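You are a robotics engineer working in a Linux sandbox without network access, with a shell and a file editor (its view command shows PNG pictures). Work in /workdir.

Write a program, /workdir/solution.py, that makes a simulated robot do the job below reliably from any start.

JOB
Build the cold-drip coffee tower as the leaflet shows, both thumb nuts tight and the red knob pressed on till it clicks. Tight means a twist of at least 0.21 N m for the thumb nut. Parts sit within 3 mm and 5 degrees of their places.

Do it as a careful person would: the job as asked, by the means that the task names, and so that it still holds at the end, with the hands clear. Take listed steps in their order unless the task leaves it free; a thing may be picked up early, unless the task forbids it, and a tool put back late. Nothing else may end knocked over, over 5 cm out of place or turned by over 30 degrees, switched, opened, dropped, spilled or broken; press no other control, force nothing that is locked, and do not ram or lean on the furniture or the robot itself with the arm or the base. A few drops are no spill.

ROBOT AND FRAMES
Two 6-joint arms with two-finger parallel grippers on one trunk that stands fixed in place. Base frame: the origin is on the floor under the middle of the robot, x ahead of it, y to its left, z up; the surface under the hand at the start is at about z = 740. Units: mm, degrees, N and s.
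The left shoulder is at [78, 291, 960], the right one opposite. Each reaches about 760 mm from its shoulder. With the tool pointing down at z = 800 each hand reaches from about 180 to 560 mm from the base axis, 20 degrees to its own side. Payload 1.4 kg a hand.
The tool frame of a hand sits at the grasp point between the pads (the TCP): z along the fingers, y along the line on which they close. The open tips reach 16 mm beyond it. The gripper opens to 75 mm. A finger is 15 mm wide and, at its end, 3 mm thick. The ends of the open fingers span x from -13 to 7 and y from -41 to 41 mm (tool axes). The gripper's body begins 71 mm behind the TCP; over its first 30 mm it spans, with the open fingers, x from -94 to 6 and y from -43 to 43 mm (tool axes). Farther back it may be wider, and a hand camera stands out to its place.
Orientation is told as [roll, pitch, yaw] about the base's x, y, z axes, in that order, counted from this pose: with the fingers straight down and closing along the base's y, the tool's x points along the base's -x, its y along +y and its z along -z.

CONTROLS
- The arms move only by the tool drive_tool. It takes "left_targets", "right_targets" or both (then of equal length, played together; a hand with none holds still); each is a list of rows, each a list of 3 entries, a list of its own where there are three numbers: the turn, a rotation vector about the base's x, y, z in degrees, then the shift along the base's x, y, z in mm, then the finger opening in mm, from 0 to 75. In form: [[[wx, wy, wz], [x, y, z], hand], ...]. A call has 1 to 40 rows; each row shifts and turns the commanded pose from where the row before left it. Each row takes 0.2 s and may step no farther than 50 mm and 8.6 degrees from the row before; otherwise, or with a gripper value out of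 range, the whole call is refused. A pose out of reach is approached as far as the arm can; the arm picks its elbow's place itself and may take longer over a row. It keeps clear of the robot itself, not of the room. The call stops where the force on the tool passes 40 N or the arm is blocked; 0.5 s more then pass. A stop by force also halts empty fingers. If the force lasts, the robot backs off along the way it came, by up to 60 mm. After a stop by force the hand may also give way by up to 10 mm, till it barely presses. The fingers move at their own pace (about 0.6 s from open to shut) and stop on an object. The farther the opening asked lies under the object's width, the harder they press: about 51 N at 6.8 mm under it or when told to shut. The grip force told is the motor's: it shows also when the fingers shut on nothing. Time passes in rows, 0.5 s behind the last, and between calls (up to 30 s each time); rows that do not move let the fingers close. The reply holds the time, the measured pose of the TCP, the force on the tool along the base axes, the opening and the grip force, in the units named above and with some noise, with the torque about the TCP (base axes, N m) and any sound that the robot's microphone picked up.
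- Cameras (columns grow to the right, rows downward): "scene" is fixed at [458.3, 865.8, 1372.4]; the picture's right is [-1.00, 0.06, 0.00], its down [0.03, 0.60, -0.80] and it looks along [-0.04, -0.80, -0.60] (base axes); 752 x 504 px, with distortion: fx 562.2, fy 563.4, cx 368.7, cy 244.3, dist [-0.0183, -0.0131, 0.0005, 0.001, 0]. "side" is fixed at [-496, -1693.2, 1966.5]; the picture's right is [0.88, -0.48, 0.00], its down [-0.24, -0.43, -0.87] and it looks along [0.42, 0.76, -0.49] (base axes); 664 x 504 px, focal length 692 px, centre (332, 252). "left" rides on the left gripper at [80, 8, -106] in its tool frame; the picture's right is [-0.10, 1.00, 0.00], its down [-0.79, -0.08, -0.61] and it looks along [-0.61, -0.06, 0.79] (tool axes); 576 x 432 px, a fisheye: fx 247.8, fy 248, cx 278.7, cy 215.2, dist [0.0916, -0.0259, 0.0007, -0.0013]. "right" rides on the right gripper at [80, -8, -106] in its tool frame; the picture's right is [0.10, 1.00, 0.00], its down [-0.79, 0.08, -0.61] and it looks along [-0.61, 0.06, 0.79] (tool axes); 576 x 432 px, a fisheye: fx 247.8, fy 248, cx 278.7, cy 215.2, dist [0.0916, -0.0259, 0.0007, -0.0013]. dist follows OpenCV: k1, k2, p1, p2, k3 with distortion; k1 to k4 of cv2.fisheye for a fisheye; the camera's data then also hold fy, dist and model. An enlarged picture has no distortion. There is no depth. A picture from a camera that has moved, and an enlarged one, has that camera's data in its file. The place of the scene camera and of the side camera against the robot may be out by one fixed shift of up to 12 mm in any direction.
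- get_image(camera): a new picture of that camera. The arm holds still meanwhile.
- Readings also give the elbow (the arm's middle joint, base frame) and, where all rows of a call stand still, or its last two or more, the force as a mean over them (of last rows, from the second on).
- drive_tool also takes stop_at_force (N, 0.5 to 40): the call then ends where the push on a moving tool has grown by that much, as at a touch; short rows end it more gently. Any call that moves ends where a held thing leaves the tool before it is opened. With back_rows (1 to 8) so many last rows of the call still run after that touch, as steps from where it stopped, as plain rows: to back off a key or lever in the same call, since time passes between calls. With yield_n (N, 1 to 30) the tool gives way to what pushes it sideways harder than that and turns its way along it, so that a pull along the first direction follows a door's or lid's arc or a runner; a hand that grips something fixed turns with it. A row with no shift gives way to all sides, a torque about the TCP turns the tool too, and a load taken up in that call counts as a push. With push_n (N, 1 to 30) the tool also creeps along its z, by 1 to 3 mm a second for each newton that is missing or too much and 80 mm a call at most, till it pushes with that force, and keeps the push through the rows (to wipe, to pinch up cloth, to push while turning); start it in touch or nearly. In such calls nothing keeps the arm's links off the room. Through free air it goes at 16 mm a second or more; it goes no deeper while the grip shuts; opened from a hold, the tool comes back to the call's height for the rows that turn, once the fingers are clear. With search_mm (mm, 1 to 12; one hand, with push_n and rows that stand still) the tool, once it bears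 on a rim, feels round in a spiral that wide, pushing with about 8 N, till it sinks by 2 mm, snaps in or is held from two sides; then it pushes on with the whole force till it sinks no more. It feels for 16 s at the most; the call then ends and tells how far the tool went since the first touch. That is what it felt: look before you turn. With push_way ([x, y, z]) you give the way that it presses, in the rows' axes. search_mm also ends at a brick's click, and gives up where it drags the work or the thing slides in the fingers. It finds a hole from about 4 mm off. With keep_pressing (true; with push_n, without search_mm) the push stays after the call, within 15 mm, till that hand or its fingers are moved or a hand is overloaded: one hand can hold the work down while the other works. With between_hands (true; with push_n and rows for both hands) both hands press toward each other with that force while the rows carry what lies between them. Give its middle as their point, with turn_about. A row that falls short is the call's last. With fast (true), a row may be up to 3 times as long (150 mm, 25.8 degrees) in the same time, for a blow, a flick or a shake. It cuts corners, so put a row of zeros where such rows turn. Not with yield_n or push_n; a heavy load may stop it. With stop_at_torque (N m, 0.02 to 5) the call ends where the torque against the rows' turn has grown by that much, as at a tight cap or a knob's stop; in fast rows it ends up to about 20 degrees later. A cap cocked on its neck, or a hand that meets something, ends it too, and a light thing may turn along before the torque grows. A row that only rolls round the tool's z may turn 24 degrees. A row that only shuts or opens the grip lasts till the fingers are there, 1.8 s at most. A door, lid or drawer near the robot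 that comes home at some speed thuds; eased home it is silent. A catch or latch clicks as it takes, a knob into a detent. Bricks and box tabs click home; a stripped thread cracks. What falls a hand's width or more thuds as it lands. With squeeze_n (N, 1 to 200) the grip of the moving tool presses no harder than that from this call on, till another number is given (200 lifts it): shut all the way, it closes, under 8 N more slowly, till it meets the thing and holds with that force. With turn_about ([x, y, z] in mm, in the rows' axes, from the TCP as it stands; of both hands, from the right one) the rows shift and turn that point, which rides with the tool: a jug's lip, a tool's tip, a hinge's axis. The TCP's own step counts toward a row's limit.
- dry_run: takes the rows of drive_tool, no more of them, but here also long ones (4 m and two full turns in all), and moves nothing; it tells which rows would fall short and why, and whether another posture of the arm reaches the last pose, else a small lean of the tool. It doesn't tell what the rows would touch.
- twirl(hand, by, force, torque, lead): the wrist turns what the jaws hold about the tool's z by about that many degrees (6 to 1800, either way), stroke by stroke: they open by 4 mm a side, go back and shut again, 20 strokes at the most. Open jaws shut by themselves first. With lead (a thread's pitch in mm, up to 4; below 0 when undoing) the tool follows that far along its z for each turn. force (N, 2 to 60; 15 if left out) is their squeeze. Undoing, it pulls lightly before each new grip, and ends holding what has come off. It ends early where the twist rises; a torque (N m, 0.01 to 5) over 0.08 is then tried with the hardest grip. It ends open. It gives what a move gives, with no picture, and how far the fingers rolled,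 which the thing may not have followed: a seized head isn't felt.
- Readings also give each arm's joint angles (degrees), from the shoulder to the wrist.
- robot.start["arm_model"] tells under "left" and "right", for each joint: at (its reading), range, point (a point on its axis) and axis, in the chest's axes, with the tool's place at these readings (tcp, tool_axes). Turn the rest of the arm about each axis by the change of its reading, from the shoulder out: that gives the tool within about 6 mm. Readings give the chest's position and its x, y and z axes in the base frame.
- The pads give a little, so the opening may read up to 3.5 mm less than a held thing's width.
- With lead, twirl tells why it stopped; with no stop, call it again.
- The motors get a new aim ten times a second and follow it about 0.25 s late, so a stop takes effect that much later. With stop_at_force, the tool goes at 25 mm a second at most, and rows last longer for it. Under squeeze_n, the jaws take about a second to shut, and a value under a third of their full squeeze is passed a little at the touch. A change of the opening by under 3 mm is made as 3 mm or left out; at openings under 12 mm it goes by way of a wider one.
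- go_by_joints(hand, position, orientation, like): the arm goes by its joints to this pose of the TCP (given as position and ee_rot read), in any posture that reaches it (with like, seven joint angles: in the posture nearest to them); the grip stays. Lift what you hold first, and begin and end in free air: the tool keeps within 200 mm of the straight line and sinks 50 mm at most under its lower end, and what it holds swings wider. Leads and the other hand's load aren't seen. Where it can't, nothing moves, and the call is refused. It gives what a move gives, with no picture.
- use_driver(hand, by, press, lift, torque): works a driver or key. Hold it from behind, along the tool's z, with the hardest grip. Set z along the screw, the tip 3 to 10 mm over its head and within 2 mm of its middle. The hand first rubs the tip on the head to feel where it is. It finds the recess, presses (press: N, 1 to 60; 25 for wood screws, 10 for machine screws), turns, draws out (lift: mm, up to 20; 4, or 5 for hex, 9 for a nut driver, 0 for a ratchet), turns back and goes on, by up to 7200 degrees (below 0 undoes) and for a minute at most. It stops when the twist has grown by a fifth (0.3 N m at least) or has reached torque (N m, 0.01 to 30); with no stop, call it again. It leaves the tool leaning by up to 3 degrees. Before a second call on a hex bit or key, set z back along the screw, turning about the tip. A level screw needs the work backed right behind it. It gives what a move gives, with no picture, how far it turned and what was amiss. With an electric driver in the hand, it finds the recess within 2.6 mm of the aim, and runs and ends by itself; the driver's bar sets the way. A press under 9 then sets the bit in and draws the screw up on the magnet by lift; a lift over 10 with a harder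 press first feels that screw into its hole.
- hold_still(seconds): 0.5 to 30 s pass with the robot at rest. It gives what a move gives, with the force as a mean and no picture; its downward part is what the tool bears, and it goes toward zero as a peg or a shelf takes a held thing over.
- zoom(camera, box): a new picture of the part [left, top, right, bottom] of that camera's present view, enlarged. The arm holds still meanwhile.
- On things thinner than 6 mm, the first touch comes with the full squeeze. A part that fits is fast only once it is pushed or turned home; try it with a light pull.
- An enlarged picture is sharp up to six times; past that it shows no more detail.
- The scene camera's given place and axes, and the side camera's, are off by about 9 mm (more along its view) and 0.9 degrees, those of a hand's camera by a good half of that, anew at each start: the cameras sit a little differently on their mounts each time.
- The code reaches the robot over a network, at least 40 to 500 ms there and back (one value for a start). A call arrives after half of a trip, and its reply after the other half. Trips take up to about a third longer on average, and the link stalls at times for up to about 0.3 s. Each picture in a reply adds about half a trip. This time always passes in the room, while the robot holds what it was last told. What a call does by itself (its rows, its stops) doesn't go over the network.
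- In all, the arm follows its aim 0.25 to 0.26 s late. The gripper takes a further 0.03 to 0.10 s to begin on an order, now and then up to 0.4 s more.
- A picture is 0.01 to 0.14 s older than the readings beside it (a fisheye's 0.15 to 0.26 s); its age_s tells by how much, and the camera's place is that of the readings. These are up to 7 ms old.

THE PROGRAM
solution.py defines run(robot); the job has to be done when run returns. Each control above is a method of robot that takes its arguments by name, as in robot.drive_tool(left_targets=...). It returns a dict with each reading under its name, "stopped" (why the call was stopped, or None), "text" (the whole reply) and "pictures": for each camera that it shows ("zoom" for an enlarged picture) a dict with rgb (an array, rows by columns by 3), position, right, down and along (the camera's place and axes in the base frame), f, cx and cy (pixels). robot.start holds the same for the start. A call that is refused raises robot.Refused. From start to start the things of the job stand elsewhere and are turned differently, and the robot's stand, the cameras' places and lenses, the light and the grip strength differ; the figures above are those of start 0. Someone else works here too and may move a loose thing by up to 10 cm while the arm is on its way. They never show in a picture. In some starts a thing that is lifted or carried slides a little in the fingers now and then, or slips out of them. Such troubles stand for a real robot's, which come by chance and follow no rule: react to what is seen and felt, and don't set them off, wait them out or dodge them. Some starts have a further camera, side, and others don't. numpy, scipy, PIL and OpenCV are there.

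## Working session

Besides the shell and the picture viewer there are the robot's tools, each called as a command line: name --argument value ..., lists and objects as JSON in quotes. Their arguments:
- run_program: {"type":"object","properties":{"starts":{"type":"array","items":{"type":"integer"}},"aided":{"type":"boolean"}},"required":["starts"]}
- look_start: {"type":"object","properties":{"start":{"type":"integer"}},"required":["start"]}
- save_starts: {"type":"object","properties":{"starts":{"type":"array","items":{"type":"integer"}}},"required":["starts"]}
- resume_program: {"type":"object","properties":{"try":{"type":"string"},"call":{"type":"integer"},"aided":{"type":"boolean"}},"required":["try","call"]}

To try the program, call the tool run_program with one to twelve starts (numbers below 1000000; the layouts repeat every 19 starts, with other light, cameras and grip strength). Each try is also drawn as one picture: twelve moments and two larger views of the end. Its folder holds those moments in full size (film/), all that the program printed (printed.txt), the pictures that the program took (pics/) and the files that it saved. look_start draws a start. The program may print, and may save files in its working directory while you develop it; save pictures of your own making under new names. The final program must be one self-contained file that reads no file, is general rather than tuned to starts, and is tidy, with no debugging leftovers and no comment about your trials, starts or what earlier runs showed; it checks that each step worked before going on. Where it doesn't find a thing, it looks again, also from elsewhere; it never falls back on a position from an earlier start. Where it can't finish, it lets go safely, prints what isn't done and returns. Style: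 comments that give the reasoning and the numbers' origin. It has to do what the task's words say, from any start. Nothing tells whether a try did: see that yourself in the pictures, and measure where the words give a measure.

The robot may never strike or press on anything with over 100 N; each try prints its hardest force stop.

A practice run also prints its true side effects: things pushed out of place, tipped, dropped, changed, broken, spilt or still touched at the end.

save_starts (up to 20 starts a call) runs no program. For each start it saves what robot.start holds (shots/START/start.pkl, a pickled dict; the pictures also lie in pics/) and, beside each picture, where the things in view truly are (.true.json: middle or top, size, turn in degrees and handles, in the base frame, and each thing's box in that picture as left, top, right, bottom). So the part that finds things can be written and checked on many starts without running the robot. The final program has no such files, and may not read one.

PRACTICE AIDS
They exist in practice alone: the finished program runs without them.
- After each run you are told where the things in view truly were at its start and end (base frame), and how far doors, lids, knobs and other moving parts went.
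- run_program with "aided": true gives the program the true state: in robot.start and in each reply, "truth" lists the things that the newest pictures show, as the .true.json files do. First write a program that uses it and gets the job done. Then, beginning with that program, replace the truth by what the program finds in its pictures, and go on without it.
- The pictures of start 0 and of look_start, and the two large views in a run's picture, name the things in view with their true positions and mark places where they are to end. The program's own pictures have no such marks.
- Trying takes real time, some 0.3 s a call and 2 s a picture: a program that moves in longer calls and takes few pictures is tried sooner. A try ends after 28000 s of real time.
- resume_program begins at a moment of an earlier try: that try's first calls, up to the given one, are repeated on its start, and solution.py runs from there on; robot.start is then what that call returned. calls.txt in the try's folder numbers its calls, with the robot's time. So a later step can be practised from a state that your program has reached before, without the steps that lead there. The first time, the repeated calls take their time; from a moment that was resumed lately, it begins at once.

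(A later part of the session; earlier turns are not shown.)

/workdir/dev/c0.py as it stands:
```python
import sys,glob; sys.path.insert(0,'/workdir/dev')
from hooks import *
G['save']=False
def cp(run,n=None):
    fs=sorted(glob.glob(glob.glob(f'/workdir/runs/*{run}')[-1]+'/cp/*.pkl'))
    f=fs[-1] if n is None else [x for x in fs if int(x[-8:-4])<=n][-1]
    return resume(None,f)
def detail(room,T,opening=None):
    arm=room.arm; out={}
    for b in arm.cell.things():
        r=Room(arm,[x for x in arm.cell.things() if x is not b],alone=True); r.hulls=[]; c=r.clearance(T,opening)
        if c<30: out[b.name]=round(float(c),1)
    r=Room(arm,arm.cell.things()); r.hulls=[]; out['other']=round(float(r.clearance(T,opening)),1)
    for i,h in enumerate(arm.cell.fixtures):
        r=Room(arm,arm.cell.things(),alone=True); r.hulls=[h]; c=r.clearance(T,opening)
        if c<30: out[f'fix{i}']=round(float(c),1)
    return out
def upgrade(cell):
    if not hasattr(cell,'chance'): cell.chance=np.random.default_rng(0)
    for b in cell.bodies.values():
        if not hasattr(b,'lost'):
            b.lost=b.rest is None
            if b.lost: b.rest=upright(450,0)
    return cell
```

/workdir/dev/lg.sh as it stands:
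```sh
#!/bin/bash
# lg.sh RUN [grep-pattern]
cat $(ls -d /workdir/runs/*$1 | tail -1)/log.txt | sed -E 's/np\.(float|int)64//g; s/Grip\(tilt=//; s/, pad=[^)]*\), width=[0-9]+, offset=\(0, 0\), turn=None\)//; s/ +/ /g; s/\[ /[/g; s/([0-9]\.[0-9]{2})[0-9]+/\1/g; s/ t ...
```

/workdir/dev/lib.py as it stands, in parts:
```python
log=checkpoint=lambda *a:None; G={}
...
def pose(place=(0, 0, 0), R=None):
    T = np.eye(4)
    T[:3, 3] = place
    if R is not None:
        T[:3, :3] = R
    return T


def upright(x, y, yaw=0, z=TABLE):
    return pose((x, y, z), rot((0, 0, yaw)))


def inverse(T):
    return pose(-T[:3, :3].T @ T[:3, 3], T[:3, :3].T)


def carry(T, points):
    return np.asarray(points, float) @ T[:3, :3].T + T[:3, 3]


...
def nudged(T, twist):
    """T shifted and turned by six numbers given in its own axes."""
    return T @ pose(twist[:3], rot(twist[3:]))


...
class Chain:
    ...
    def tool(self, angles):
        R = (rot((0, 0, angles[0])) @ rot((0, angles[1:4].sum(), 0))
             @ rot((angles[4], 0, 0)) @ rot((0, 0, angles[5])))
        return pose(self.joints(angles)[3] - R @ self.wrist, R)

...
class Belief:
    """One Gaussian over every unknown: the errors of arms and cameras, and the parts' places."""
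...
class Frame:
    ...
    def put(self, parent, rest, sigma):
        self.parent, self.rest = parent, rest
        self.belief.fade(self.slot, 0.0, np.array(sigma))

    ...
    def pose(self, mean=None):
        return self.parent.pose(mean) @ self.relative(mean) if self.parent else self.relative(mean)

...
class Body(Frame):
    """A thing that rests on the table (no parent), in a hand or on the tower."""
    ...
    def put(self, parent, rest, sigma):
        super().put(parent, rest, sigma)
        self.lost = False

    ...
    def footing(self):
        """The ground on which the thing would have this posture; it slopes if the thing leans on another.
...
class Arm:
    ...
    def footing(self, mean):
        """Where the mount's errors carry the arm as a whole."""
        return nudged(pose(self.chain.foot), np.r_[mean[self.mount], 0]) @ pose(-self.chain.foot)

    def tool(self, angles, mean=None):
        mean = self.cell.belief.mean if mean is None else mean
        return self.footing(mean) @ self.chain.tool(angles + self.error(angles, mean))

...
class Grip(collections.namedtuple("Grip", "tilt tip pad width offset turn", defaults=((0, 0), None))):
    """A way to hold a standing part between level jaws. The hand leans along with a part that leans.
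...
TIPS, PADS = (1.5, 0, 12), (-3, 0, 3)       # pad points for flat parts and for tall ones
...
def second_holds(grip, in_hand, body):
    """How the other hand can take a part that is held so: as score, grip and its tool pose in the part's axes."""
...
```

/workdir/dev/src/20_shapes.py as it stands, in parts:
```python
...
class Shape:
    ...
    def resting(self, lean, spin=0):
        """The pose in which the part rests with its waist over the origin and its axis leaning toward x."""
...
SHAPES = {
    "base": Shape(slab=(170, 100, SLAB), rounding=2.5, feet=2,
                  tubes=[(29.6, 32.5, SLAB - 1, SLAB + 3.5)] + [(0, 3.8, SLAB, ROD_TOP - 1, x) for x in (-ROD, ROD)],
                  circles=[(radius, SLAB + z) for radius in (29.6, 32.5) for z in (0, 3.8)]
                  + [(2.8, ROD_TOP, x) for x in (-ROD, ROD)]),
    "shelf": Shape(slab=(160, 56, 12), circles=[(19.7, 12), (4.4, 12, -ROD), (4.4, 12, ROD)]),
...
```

View /workdir/pics/m.png

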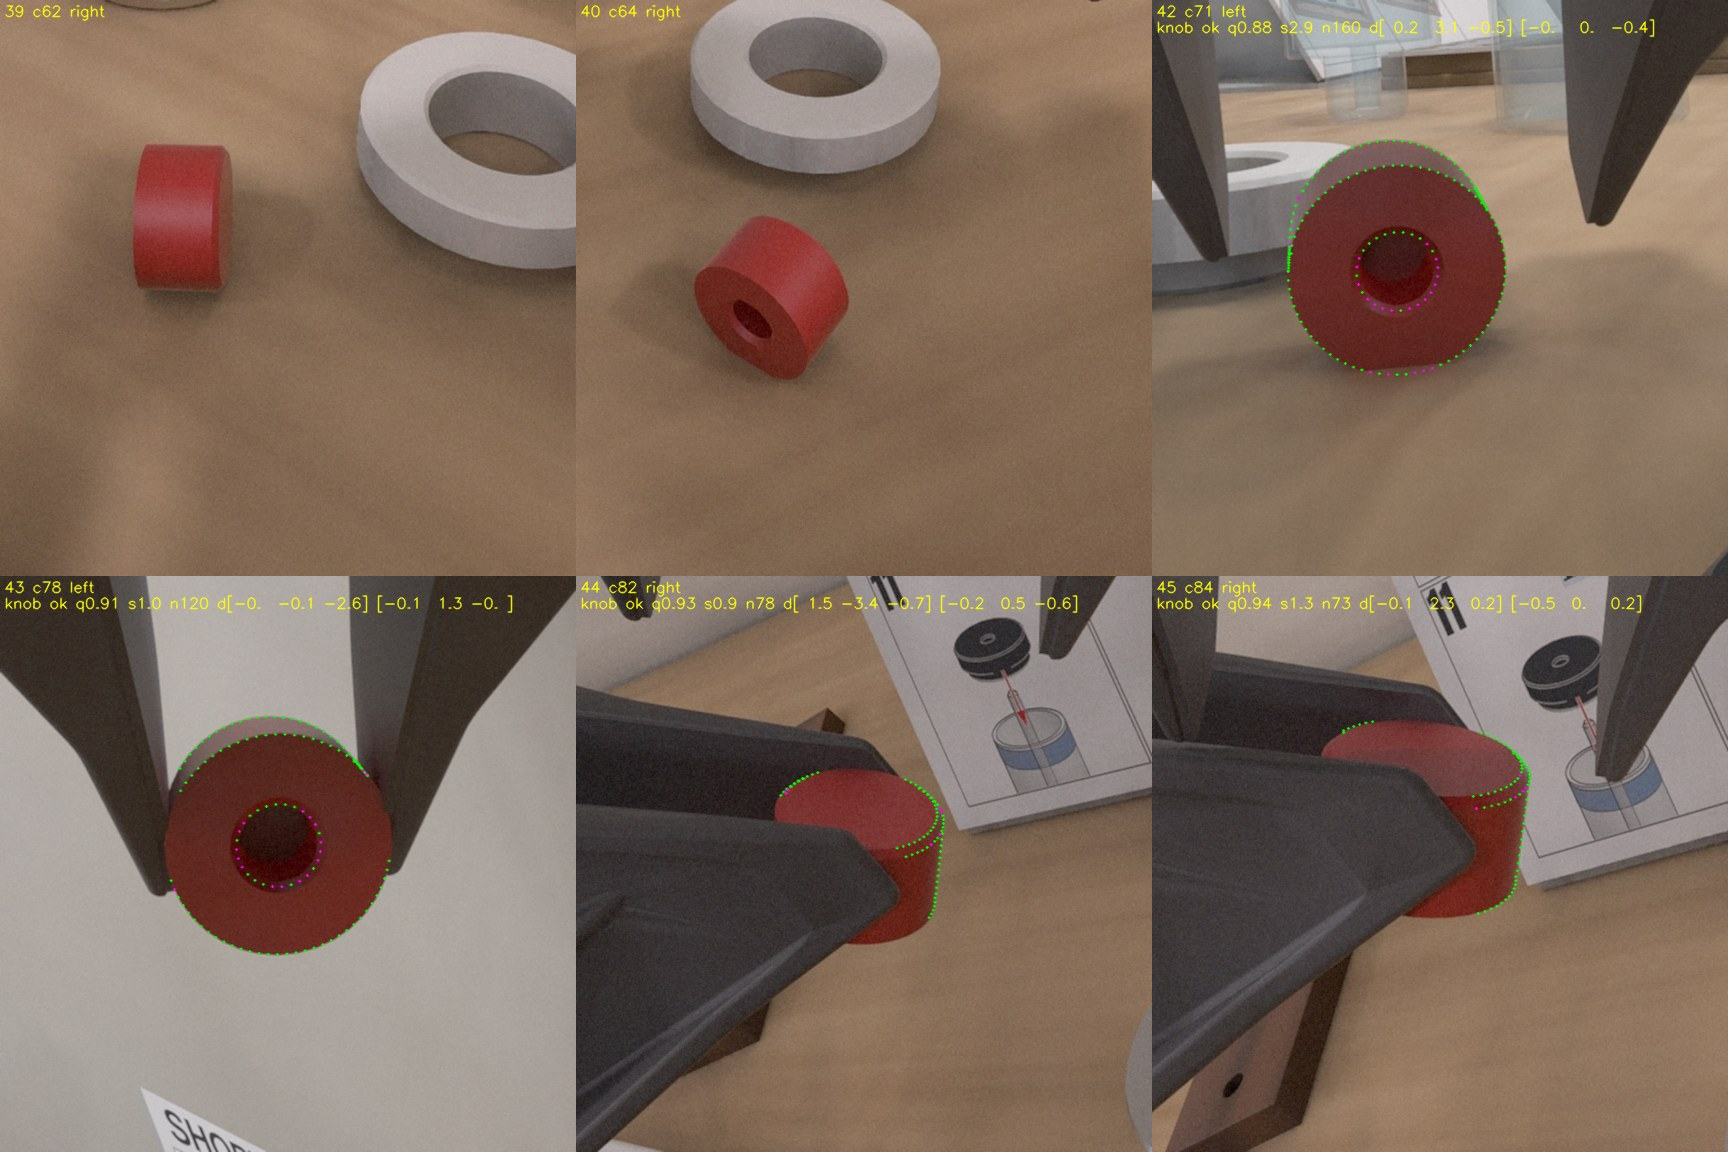

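```bash
cd /workdir/dev; cat > q24.py <<'E'
from c0 import *
class B: pass
for kind in ('knob','nut','lid','mesh'):
  for lean in [l for l in SHAPES[kind].leans if l]:
    b=Body(Belief(),kind); b.put(None,upright(400,0)@b.shape.resting(lean),np.zeros(6)); F=b.footing(); waist=b.shape.waist
    middle=carry(b.shape.resting(lean),(0,0,waist.middle))[2]
    for past in (7,4):
        row=[]
        for h in ((0,180) if lean!=180 else (0,)):
            for tilt in (48,32,20,5,-10,-22):
                g=Grip(tilt,max(middle-past,1),TIPS,2*waist.radius,(0,0),0)
                H=second_holds(g,inverse(g.tool(F,h))@b.pose(),b)
                row.append(f'{H[0][0]:.1f}/{len(H)}' if H else '-')
        print(kind,lean,past,' '.join(row))
E
timeout 550 python3 q24.py
```

```text
knob 90 7 3.3/10 - - - - - - - - 2.4/4 4.6/14 7.5/25
knob 90 4 3.1/8 - - - - - - - - 2.6/4 4.6/12 5.9/25
knob 180 7 8.0/25 8.0/25 7.8/25 7.2/25 6.4/25 5.8/25
knob 180 4 8.0/25 8.0/25 8.0/25 7.8/25 6.7/25 6.4/25
nut 90 7 3.4/8 - - - - - - - - 2.8/4 5.5/24 7.4/25
nut 90 4 3.2/6 - - - - - - - - 3.0/6 5.5/20 6.7/25
nut 180 7 8.0/25 8.0/25 7.8/25 7.8/25 7.8/25 7.4/25
nut 180 4 8.0/25 8.0/25 7.8/25 7.8/25 7.8/25 7.4/25
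lid 90 7 8.0/25 8.0/25 7.6/8 - - - - - 6.1/20 8.0/25 8.0/25 8.0/25
lid 90 4 8.0/25 8.0/25 7.6/10 - - - - - 7.6/25 8.0/25 8.0/25 8.0/25
lid 180 7 8.0/25 8.0/25 8.0/25 8.0/25 8.0/25 8.0/25
lid 180 4 8.0/25 8.0/25 8.0/25 8.0/25 8.0/25 8.0/25
mesh 125.5 7 8.0/25 8.0/25 8.0/25 8.0/25 8.0/25 8.0/25 8.0/25 8.0/25 8.0/25 8.0/25 8.0/25 8.0/25
mesh 125.5 4 8.0/25 8.0/25 8.0/25 8.0/25 8.0/25 8.0/25 8.0/25 8.0/25 8.0/25 8.0/25 8.0/25 8.0/25
mesh 180 7 8.0/25 8.0/25 8.0/25 8.0/25 8.0/25 8.0/25
mesh 180 4 8.0/25 8.0/25 8.0/25 8.0/25 8.0/25 8.0/25
```

```bash
cd /workdir/dev; cat > q24.py <<'E'
from c0 import *
import time
for kind in ('knob','nut'):
  for lean in [90]:
    b=Body(Belief(),kind); b.put(None,upright(400,0)@b.shape.resting(lean),np.zeros(6)); waist=b.shape.waist; T=b.pose()
    middle=carry(b.shape.resting(lean),(0,0,waist.middle))[2]
    for share in (0,-.25,-.4):
        F=nudged(T,(0,0,share*(waist.z1-waist.z0),0,0,0))@inverse(T)@b.footing()
        row=[]; t=time.time()
        for h in ((0,180) if lean!=180 else (0,)):
            for tilt in (55,48,42,32,20,5,-10,-22):
                g=Grip(tilt,max(middle-7,1),TIPS,2*waist.radius,(0,0),0)
                H=second_holds(g,inverse(g.tool(F,h))@b.pose(),b)
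                row.append(f'{H[0][0]:.1f}/{len(H)}' if H else '-')
        print(kind,lean,share,' '.join(row),round((time.time()-t)/16,2))
E
timeout 550 python3 q24.py
```

```text
knob 90 0 4.0/12 3.3/10 2.2/4 - - - - - - - - - - 2.4/4 4.6/14 7.5/25 0.32
knob 90 -0.25 5.2/20 4.2/12 3.8/10 - - - - - - - - - - 4.0/12 7.0/25 8.0/25 0.37
knob 90 -0.4 6.7/25 5.0/14 4.2/12 2.2/4 - - - - - - - - - 4.3/12 7.8/25 8.0/25 0.39
nut 90 0 4.6/12 3.4/8 2.4/2 - - - - - - - - - - 2.8/4 5.5/24 7.4/25 0.24
nut 90 -0.25 5.6/22 4.4/10 3.4/6 - - - - - - - - - - 3.7/6 6.8/25 7.6/25 0.26
nut 90 -0.4 6.2/25 5.1/18 4.0/10 2.1/2 - - - - - - - - - 4.3/8 7.4/25 8.0/25 0.28
```

```bash
cd /workdir/dev; python3 - <<'E'
import glob,re,numpy as np
first=[];last=[]
for f in sorted(glob.glob('/workdir/runs/04[0-7]*/log.txt')):
    cur=[]
    for l in open(f):
        if 'take miss' in l:
            cur.append(np.linalg.norm([float(x) for x in re.findall(r'-?[\d.]+(?:e-?\d+)?',l.split('take miss')[1])]))
        elif ' closed ' in l and cur:
            first.append((cur[0],f[14:26],l[:8])); last.append((cur[-1] if len(cur)==3 else 0,f[14:26],l[:8])); cur=[]
print(len(first),np.percentile([x[0] for x in first],[1,50,90,99]).round(1)); print([(round(a,1),b,c) for a,b,c in sorted(first)[-8:]]); print([(round(a,1),b,c) for a,b,c in sorted(last)[-8:]])
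E
W=200 ./lg.sh 047_start69 "dropping|sighting|TROUBLE" | awk -F'[][ ]' '$2>=100' | cut -c1-120 | head -40; ls ../runs/047_start69/cp | tr '\n' ' '
```

```text
488 [ 5.9  7.8  8.9 11.7]
[(np.float64(10.7), '047_start68/', '[350 t83'), (np.float64(11.4), '046_start63/', '[94 t151'), (np.float64(11.6), '046_start64/', '[242 t52'), (np.float64(12.4), '043_start58/', '[446 t90'), (np.float64(17.6), '046_start203', '[163 t41'), (np.float64(18.0), '047_start206', '[91 t169'), (np.float64(78.2), '045_start64/', '[396 t80'), (np.float64(164.0), '045_start64/', '[209 t38')]
[(np.float64(3.6), '043_start38/', '[489 t79'), (np.float64(3.7), '047_start75/', '[247 t62'), (np.float64(4.1), '046_start201', '[283 t73'), (np.float64(4.8), '047_start68/', '[373 t88'), (np.float64(6.2), '046_start64/', '[242 t52'), (np.float64(15.5), '047_start206', '[91 t169'), (np.float64(16.0), '046_start203', '[163 t41'), (np.float64(33.8), '045_start64/', '[209 t38')]
[113 r562] dropping disc [503.08 -83.43 902.4 ] 10.84 19.30
[117 r569] sighting disc [628.79 -32.67 785.99] 90 0.24
[121 r586] sighting disc [630.66 -101.24 768. ] 90 0.24
[127 r602] sighting disc [542.32 -73.62 757. ] 180 0.18
[131 r617] sighting disc [512.32 -31.62 757.99] 0 0.14
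[135 r631] sighting disc [551.32 -25.62 774.99] 180 0.14
[146 r663] sighting disc [574.77 0.95 785.99] 90 0.27
[151 r680] sighting disc [591.54 61.4 768. ] 90 0.25
[159 r705] sighting disc [192.41 11.55 768. ] 90 0.28
[159 r705] TROUBLE disc test limit truth [([538.0, -79.0, 759.0], -161.0, 156)] base [([580.0, -5.0, 852.0], -175.0, 0)]
[162 r712] sighting disc [736.22 6.49 768. ] 90 0.23
[166 r718] sighting disc [713.45 -59.97 768. ] 90 0.19
[174 r736] sighting disc [603.54 55.4 768. ] 90 0.25
[186 r767] sighting disc [164.14 89.22 768. ] 90 0.23
[195 r785] sighting disc [169.5 -62. 768. ] 90 0.25
[212 r819] sighting disc [419.03 28.77 768. ] 90 0.21
[217 r829] sighting disc [207.49 -499.53 768. ] 90 0.2
[222 r840] sighting disc [207.49 -532.53 768. ] 90 0.2
[222 r840] TROUBLE disc test limit truth [([538.0, -79.0, 759.0], -161.0, 156)] base [([580.0, -5.0, 852.0], -175.0, 0)]
[222 r840] TROUBLE disc GIVEN UP truth [([538.0, -79.0, 759.0], -161.0, 156)] base [([580.0, -5.0, 852.0], -175.0, 0)]
[235 r854] dropping nut 1 [482.77 276.8 934.94] 6.37 17.77
[242 r863] sighting nut 1 [604.92 247.29 754. ] 90 0.19
[246 r871] sighting nut 1 [608.59 193.6 754. ] 90 0.14
[250 r882] sighting nut 1 [439.61 232.96 765.98] 90 0.13
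[283 r940] sighting nut 1 [190.31 -550.33 754. ] 90 0.26
[287 r947] sighting nut 1 [190. -581. 754.] 90 0.25
[291 r953] sighting nut 1 [598.33 83.69 754. ] 90 0.21
[296 r961] sighting nut 1 [372.64 383.36 754. ] 90 0.21
[300 r967] sighting nut 1 [178.31 116.33 754. ] 90 0.21
[300 r967] TROUBLE nut 1 test limit truth [([605.0, 241.0, 754.0], -180.0, 90)] base [([580.0, -5.0, 852.0], -175.0, 0)]
[304 r973] sighting nut 1 [439.97 316.67 754. ] 90 0.17
[308 r980] sighting nut 1 [409.97 316.67 754. ] 90 0.14
[337 r1032] sighting nut 1 [187.31 -553.33 754. ] 90 0.25
[341 r1039] sighting nut 1 [187.31 -589.33 754. ] 90 0.24
[348 r1051] sighting nut 1 [304. -30. 754.] 90 0.21
[352 r1057] sighting nut 1 [592.33 77.69 754. ] 90 0.21
[357 r1069] sighting nut 1 [357.64 368.36 754. ] 90 0.2
[361 r1076] sighting nut 1 [178.31 119.33 754. ] 90 0.19
[361 r1076] TROUBLE nut 1 test limit truth [([605.0, 241.0, 754.0], -180.0, 90)] base [([580.0, -5.0, 852.0], -175.0, 0)
[361 r1076] TROUBLE nut 1 GIVEN UP truth [([605.0, 241.0, 754.0], -180.0, 90)] base [([580.0, -5.0, 852.0], -175.0, 0)]
0053.pkl 0055.seek 0060.examine 0074.pkl 0077.seek 0081.examine 0093.pkl 0096.seek 0100.examine 0115.pkl 0117.seek 0121.examine 0125.examine 0127.seek 0131.examine 0135.examine 0139.examine 0141.seek 0143.seek 0146.seek 0151.examine 0156.examine 0159.pkl 0159.seek 0160.seek 0162.seek 0166.examine 0171.examine 0172.seek 0174.seek 0178.examine 0179.seek 0181.seek 0182.seek 0184.seek 0186.seek 0190.examine 0193.seek 0195.seek 0199.examine 0201.seek 0204.seek 0207.seek 0208.seek 0210.seek 0212.seek 0217.examine 0222.examine 0237.pkl 0240.seek 0242.seek 0246.examine 0250.examine 0254.examine 0256.seek 0258.seek 0260.seek 0262.seek 0263.seek 0265.seek 0268.seek 0270.seek 0272.seek 0274.seek 0275.seek 0277.seek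 0279.seek 0281.seek 0283.seek 0287.examine 0291.examine 0296.examine 0300.examine 0300.pkl 0302.seek 0304.seek 0308.examine 0312.examine 0314.seek 0316.seek 0317.seek 0319.seek 0321.seek 0323.seek 0326.seek 0328.seek 0329.seek 0331.seek 0333.seek 0335.seek 0337.seek 0341.examine 0345.examine 0347.seek 0348.seek 0352.examine 0357.examine 0361.examine 
```

```bash
cd /workdir/dev; python3 exs.py 047_start69:131 047_start69:246 047_start73:248 047_start69:121| cut -c1-200; for c in 047_start69:131 047_start69:246; do python3 ex.py $c | python3 -c "
import sys,re
L=sys.stdin.read().split('\n'); print(L[0][:150]); R=[]
for l in L:
    if l.startswith('examine'):
        f=re.findall(r'\(([\d.]+), (\d+), ([\d.]+), ([\d.]+)\)',l)
        if f: R.append((sum(float(a[0]) for a in f)/len(f),l))
for q,l in sorted(R)[::-1][:4]: print('  ',l[:140])
print(L[-2])"; done;  python3 exs.py 047_start69:131 047_start69:246 047_start73:248 047_start69:121 >/dev/null
```

```text
047_start69:131 disc False [563. -54. 786.] 90 [(0.38, 171), (0.18, 200)] [[538.0, -79.0, 759.0]]
047_start69:246 nut 1 False [591. 254. 754.] 90 [(0.72, 81), (0.19, 113)] [[605.0, 241.0, 754.0]]
047_start73:248 nut 1 True [592. 169. 755.] 90 [(0.93, 191), (0.96, 174)] [[591.0, 169.0, 754.0]]
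047_start69:121 disc False [632. -13. 786.] 90 [(0.4, 280), (0.15, 323)] [[538.0, -79.0, 759.0]]
047_start69:131 disc [542.32 -73.62 748.5 ] [([538.0, -79.0, 759.0], 156)]
   examine disc [573.16 -81.7  757.25] 45 [(0.44, 305, 1.0, 2.5), (0.38, 299, 0.8, 4.3)]
   examine disc [570.41 -45.17 771.19] 105 [(0.3, 385, 1.0, 6.9), (0.5, 265, 0.7, 4.2)]
   examine disc [565.   -39.74 785.99] 90 [(0.54, 248, 0.6, 5.1), (0.21, 232, 0.6, 2.9)]
   examine disc [562.88 -54.55 783.23] 75 [(0.5, 148, 0.4, 1.9), (0.22, 186, 0.5, 4.9)]
  -> False [562.88 -54.08 785.99] 90 5.7
047_start69:246 nut 1 [604.92 240.29 754.  ] [([605.0, 241.0, 754.0], 90)]
   examine nut 1 [571.32 250.04 764.  ] 90 [(0.82, 57, 0.3, 3.1), (0.76, 42, 0.2, 1.7)]
   examine nut 1 [578.52 266.54 764.  ] 90 [(0.65, 86, 0.4, 3.5), (0.81, 42, 0.2, 1.7)]
   examine nut 1 [569.9  233.89 764.  ] 90 [(0.41, 101, 0.4, 5.0), (0.77, 61, 0.3, 2.6)]
   examine nut 1 [585.93 225.7  764.  ] 90 [(0.54, 70, 0.4, 3.8), (0.62, 91, 0.4, 2.7)]
  -> False [590.72 254.13 754.  ] 90 2.5
```

View /workdir/pics/m.png

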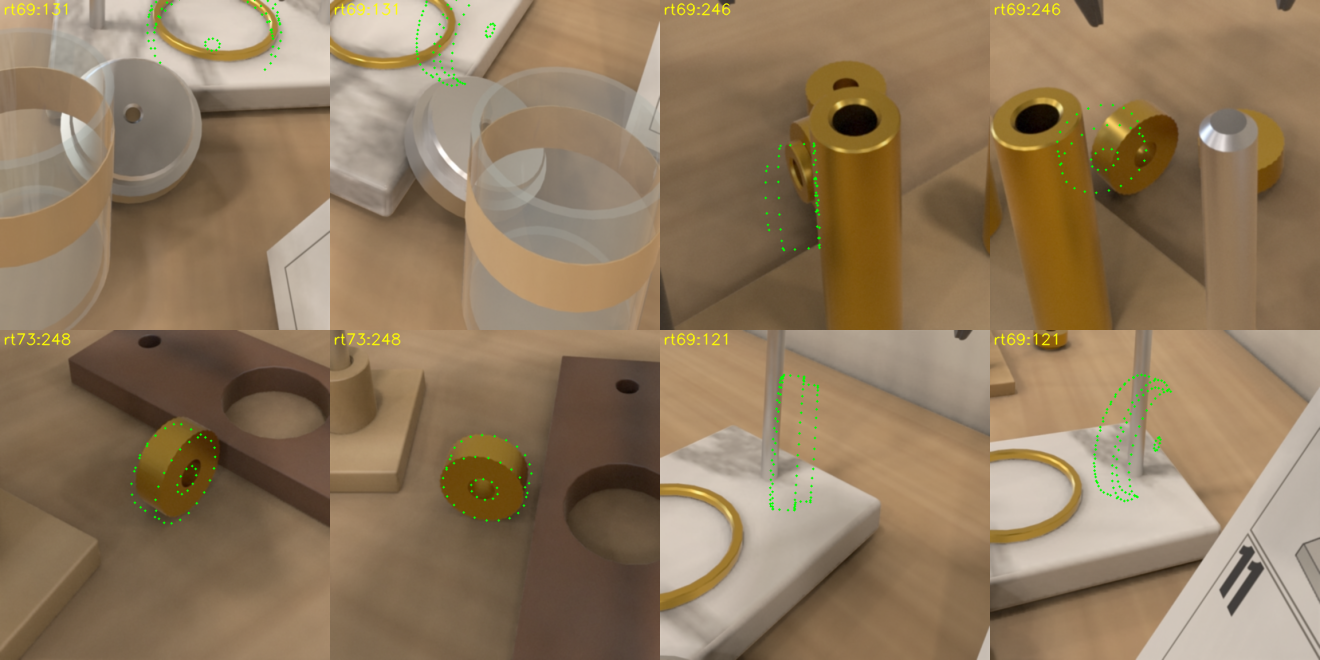

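```bash
cd /workdir; ls; ls dev dev/src; wc -l dev/src/* solution.py; cmp solution.py dev/sol_v1.py && echo "solution.py is v1"
```

```text
__pycache__
dev
pics
runs
shots
solution.py
start0
dev:
__pycache__
build.py
c0.py
cal0.pkl
d1.py
d2.py
dim8.py
dims.py
dims2.py
dims3.py
dims4.py
dims5.py
dims6.py
dims7.py
ed.py
endpics.py
ex.py
exl.py
exlist.pkl
exm.sh
exr.py
exs.py
f1.py
ft.py
g1.py
hooks.py
k0.py
lay0.pkl
lay1.pkl
lay10.pkl
lay11.pkl
lay12.pkl
lay13.pkl
lay14.pkl
lay15.pkl
lay16.pkl
lay17.pkl
lay18.pkl
lay2.pkl
lay3.pkl
lay4.pkl
lay5.pkl
lay6.pkl
lay7.pkl
lay8.pkl
lay9.pkl
lg.sh
lib.py
log.txt
m1.py
m2.py
m3.py
m4.py
mock.py
mon.sh
mont.py
mt.py
mv.py
nu.py
o1.py
o2.py
o3.py
p1.py
p2.py
p3.py
p4.py
p5.py
pf.py
pk.py
pk2.py
pk3.py
pv.py
q1.py
q10.py
q11.py
q12.py
q13.py
q14.py
q15.py
q16.py
q17.py
q18.py
q19.py
q2.py
q20.py
q21.py
q22.py
q23.py
q24.py
q3.py
q4.py
q5.py
q6.py
q7.py
q8.py
q9.py
rp.py
rs.py
sk.py
sol_drop.py
sol_drop2.py
sol_run.py
sol_steps.py
sol_v1.py
src
src_ctx10
src_ctx11
src_ctx6
src_ctx8
src_ctx9
src_v1
sv.py
t1.py
tr.py
v0.py
vc.py

dev/src:
00_head.py
10_geometry.py
20_shapes.py
30_chain.py
40_vision.py
45_search.py
50_arm.py
60_room.py
65_survey.py
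70_plan.py
72_looking.py
75_hands.py
80_tower.py
    20 dev/src/00_head.py
   186 dev/src/10_geometry.py
   205 dev/src/20_shapes.py
   202 dev/src/30_chain.py
   180 dev/src/40_vision.py
   165 dev/src/45_search.py
   163 dev/src/50_arm.py
   286 dev/src/60_room.py
   165 dev/src/65_survey.py
   297 dev/src/70_plan.py
   238 dev/src/72_looking.py
   261 dev/src/75_hands.py
   503 dev/src/80_tower.py
  2753 solution.py
  5624 total
solution.py is v1
```

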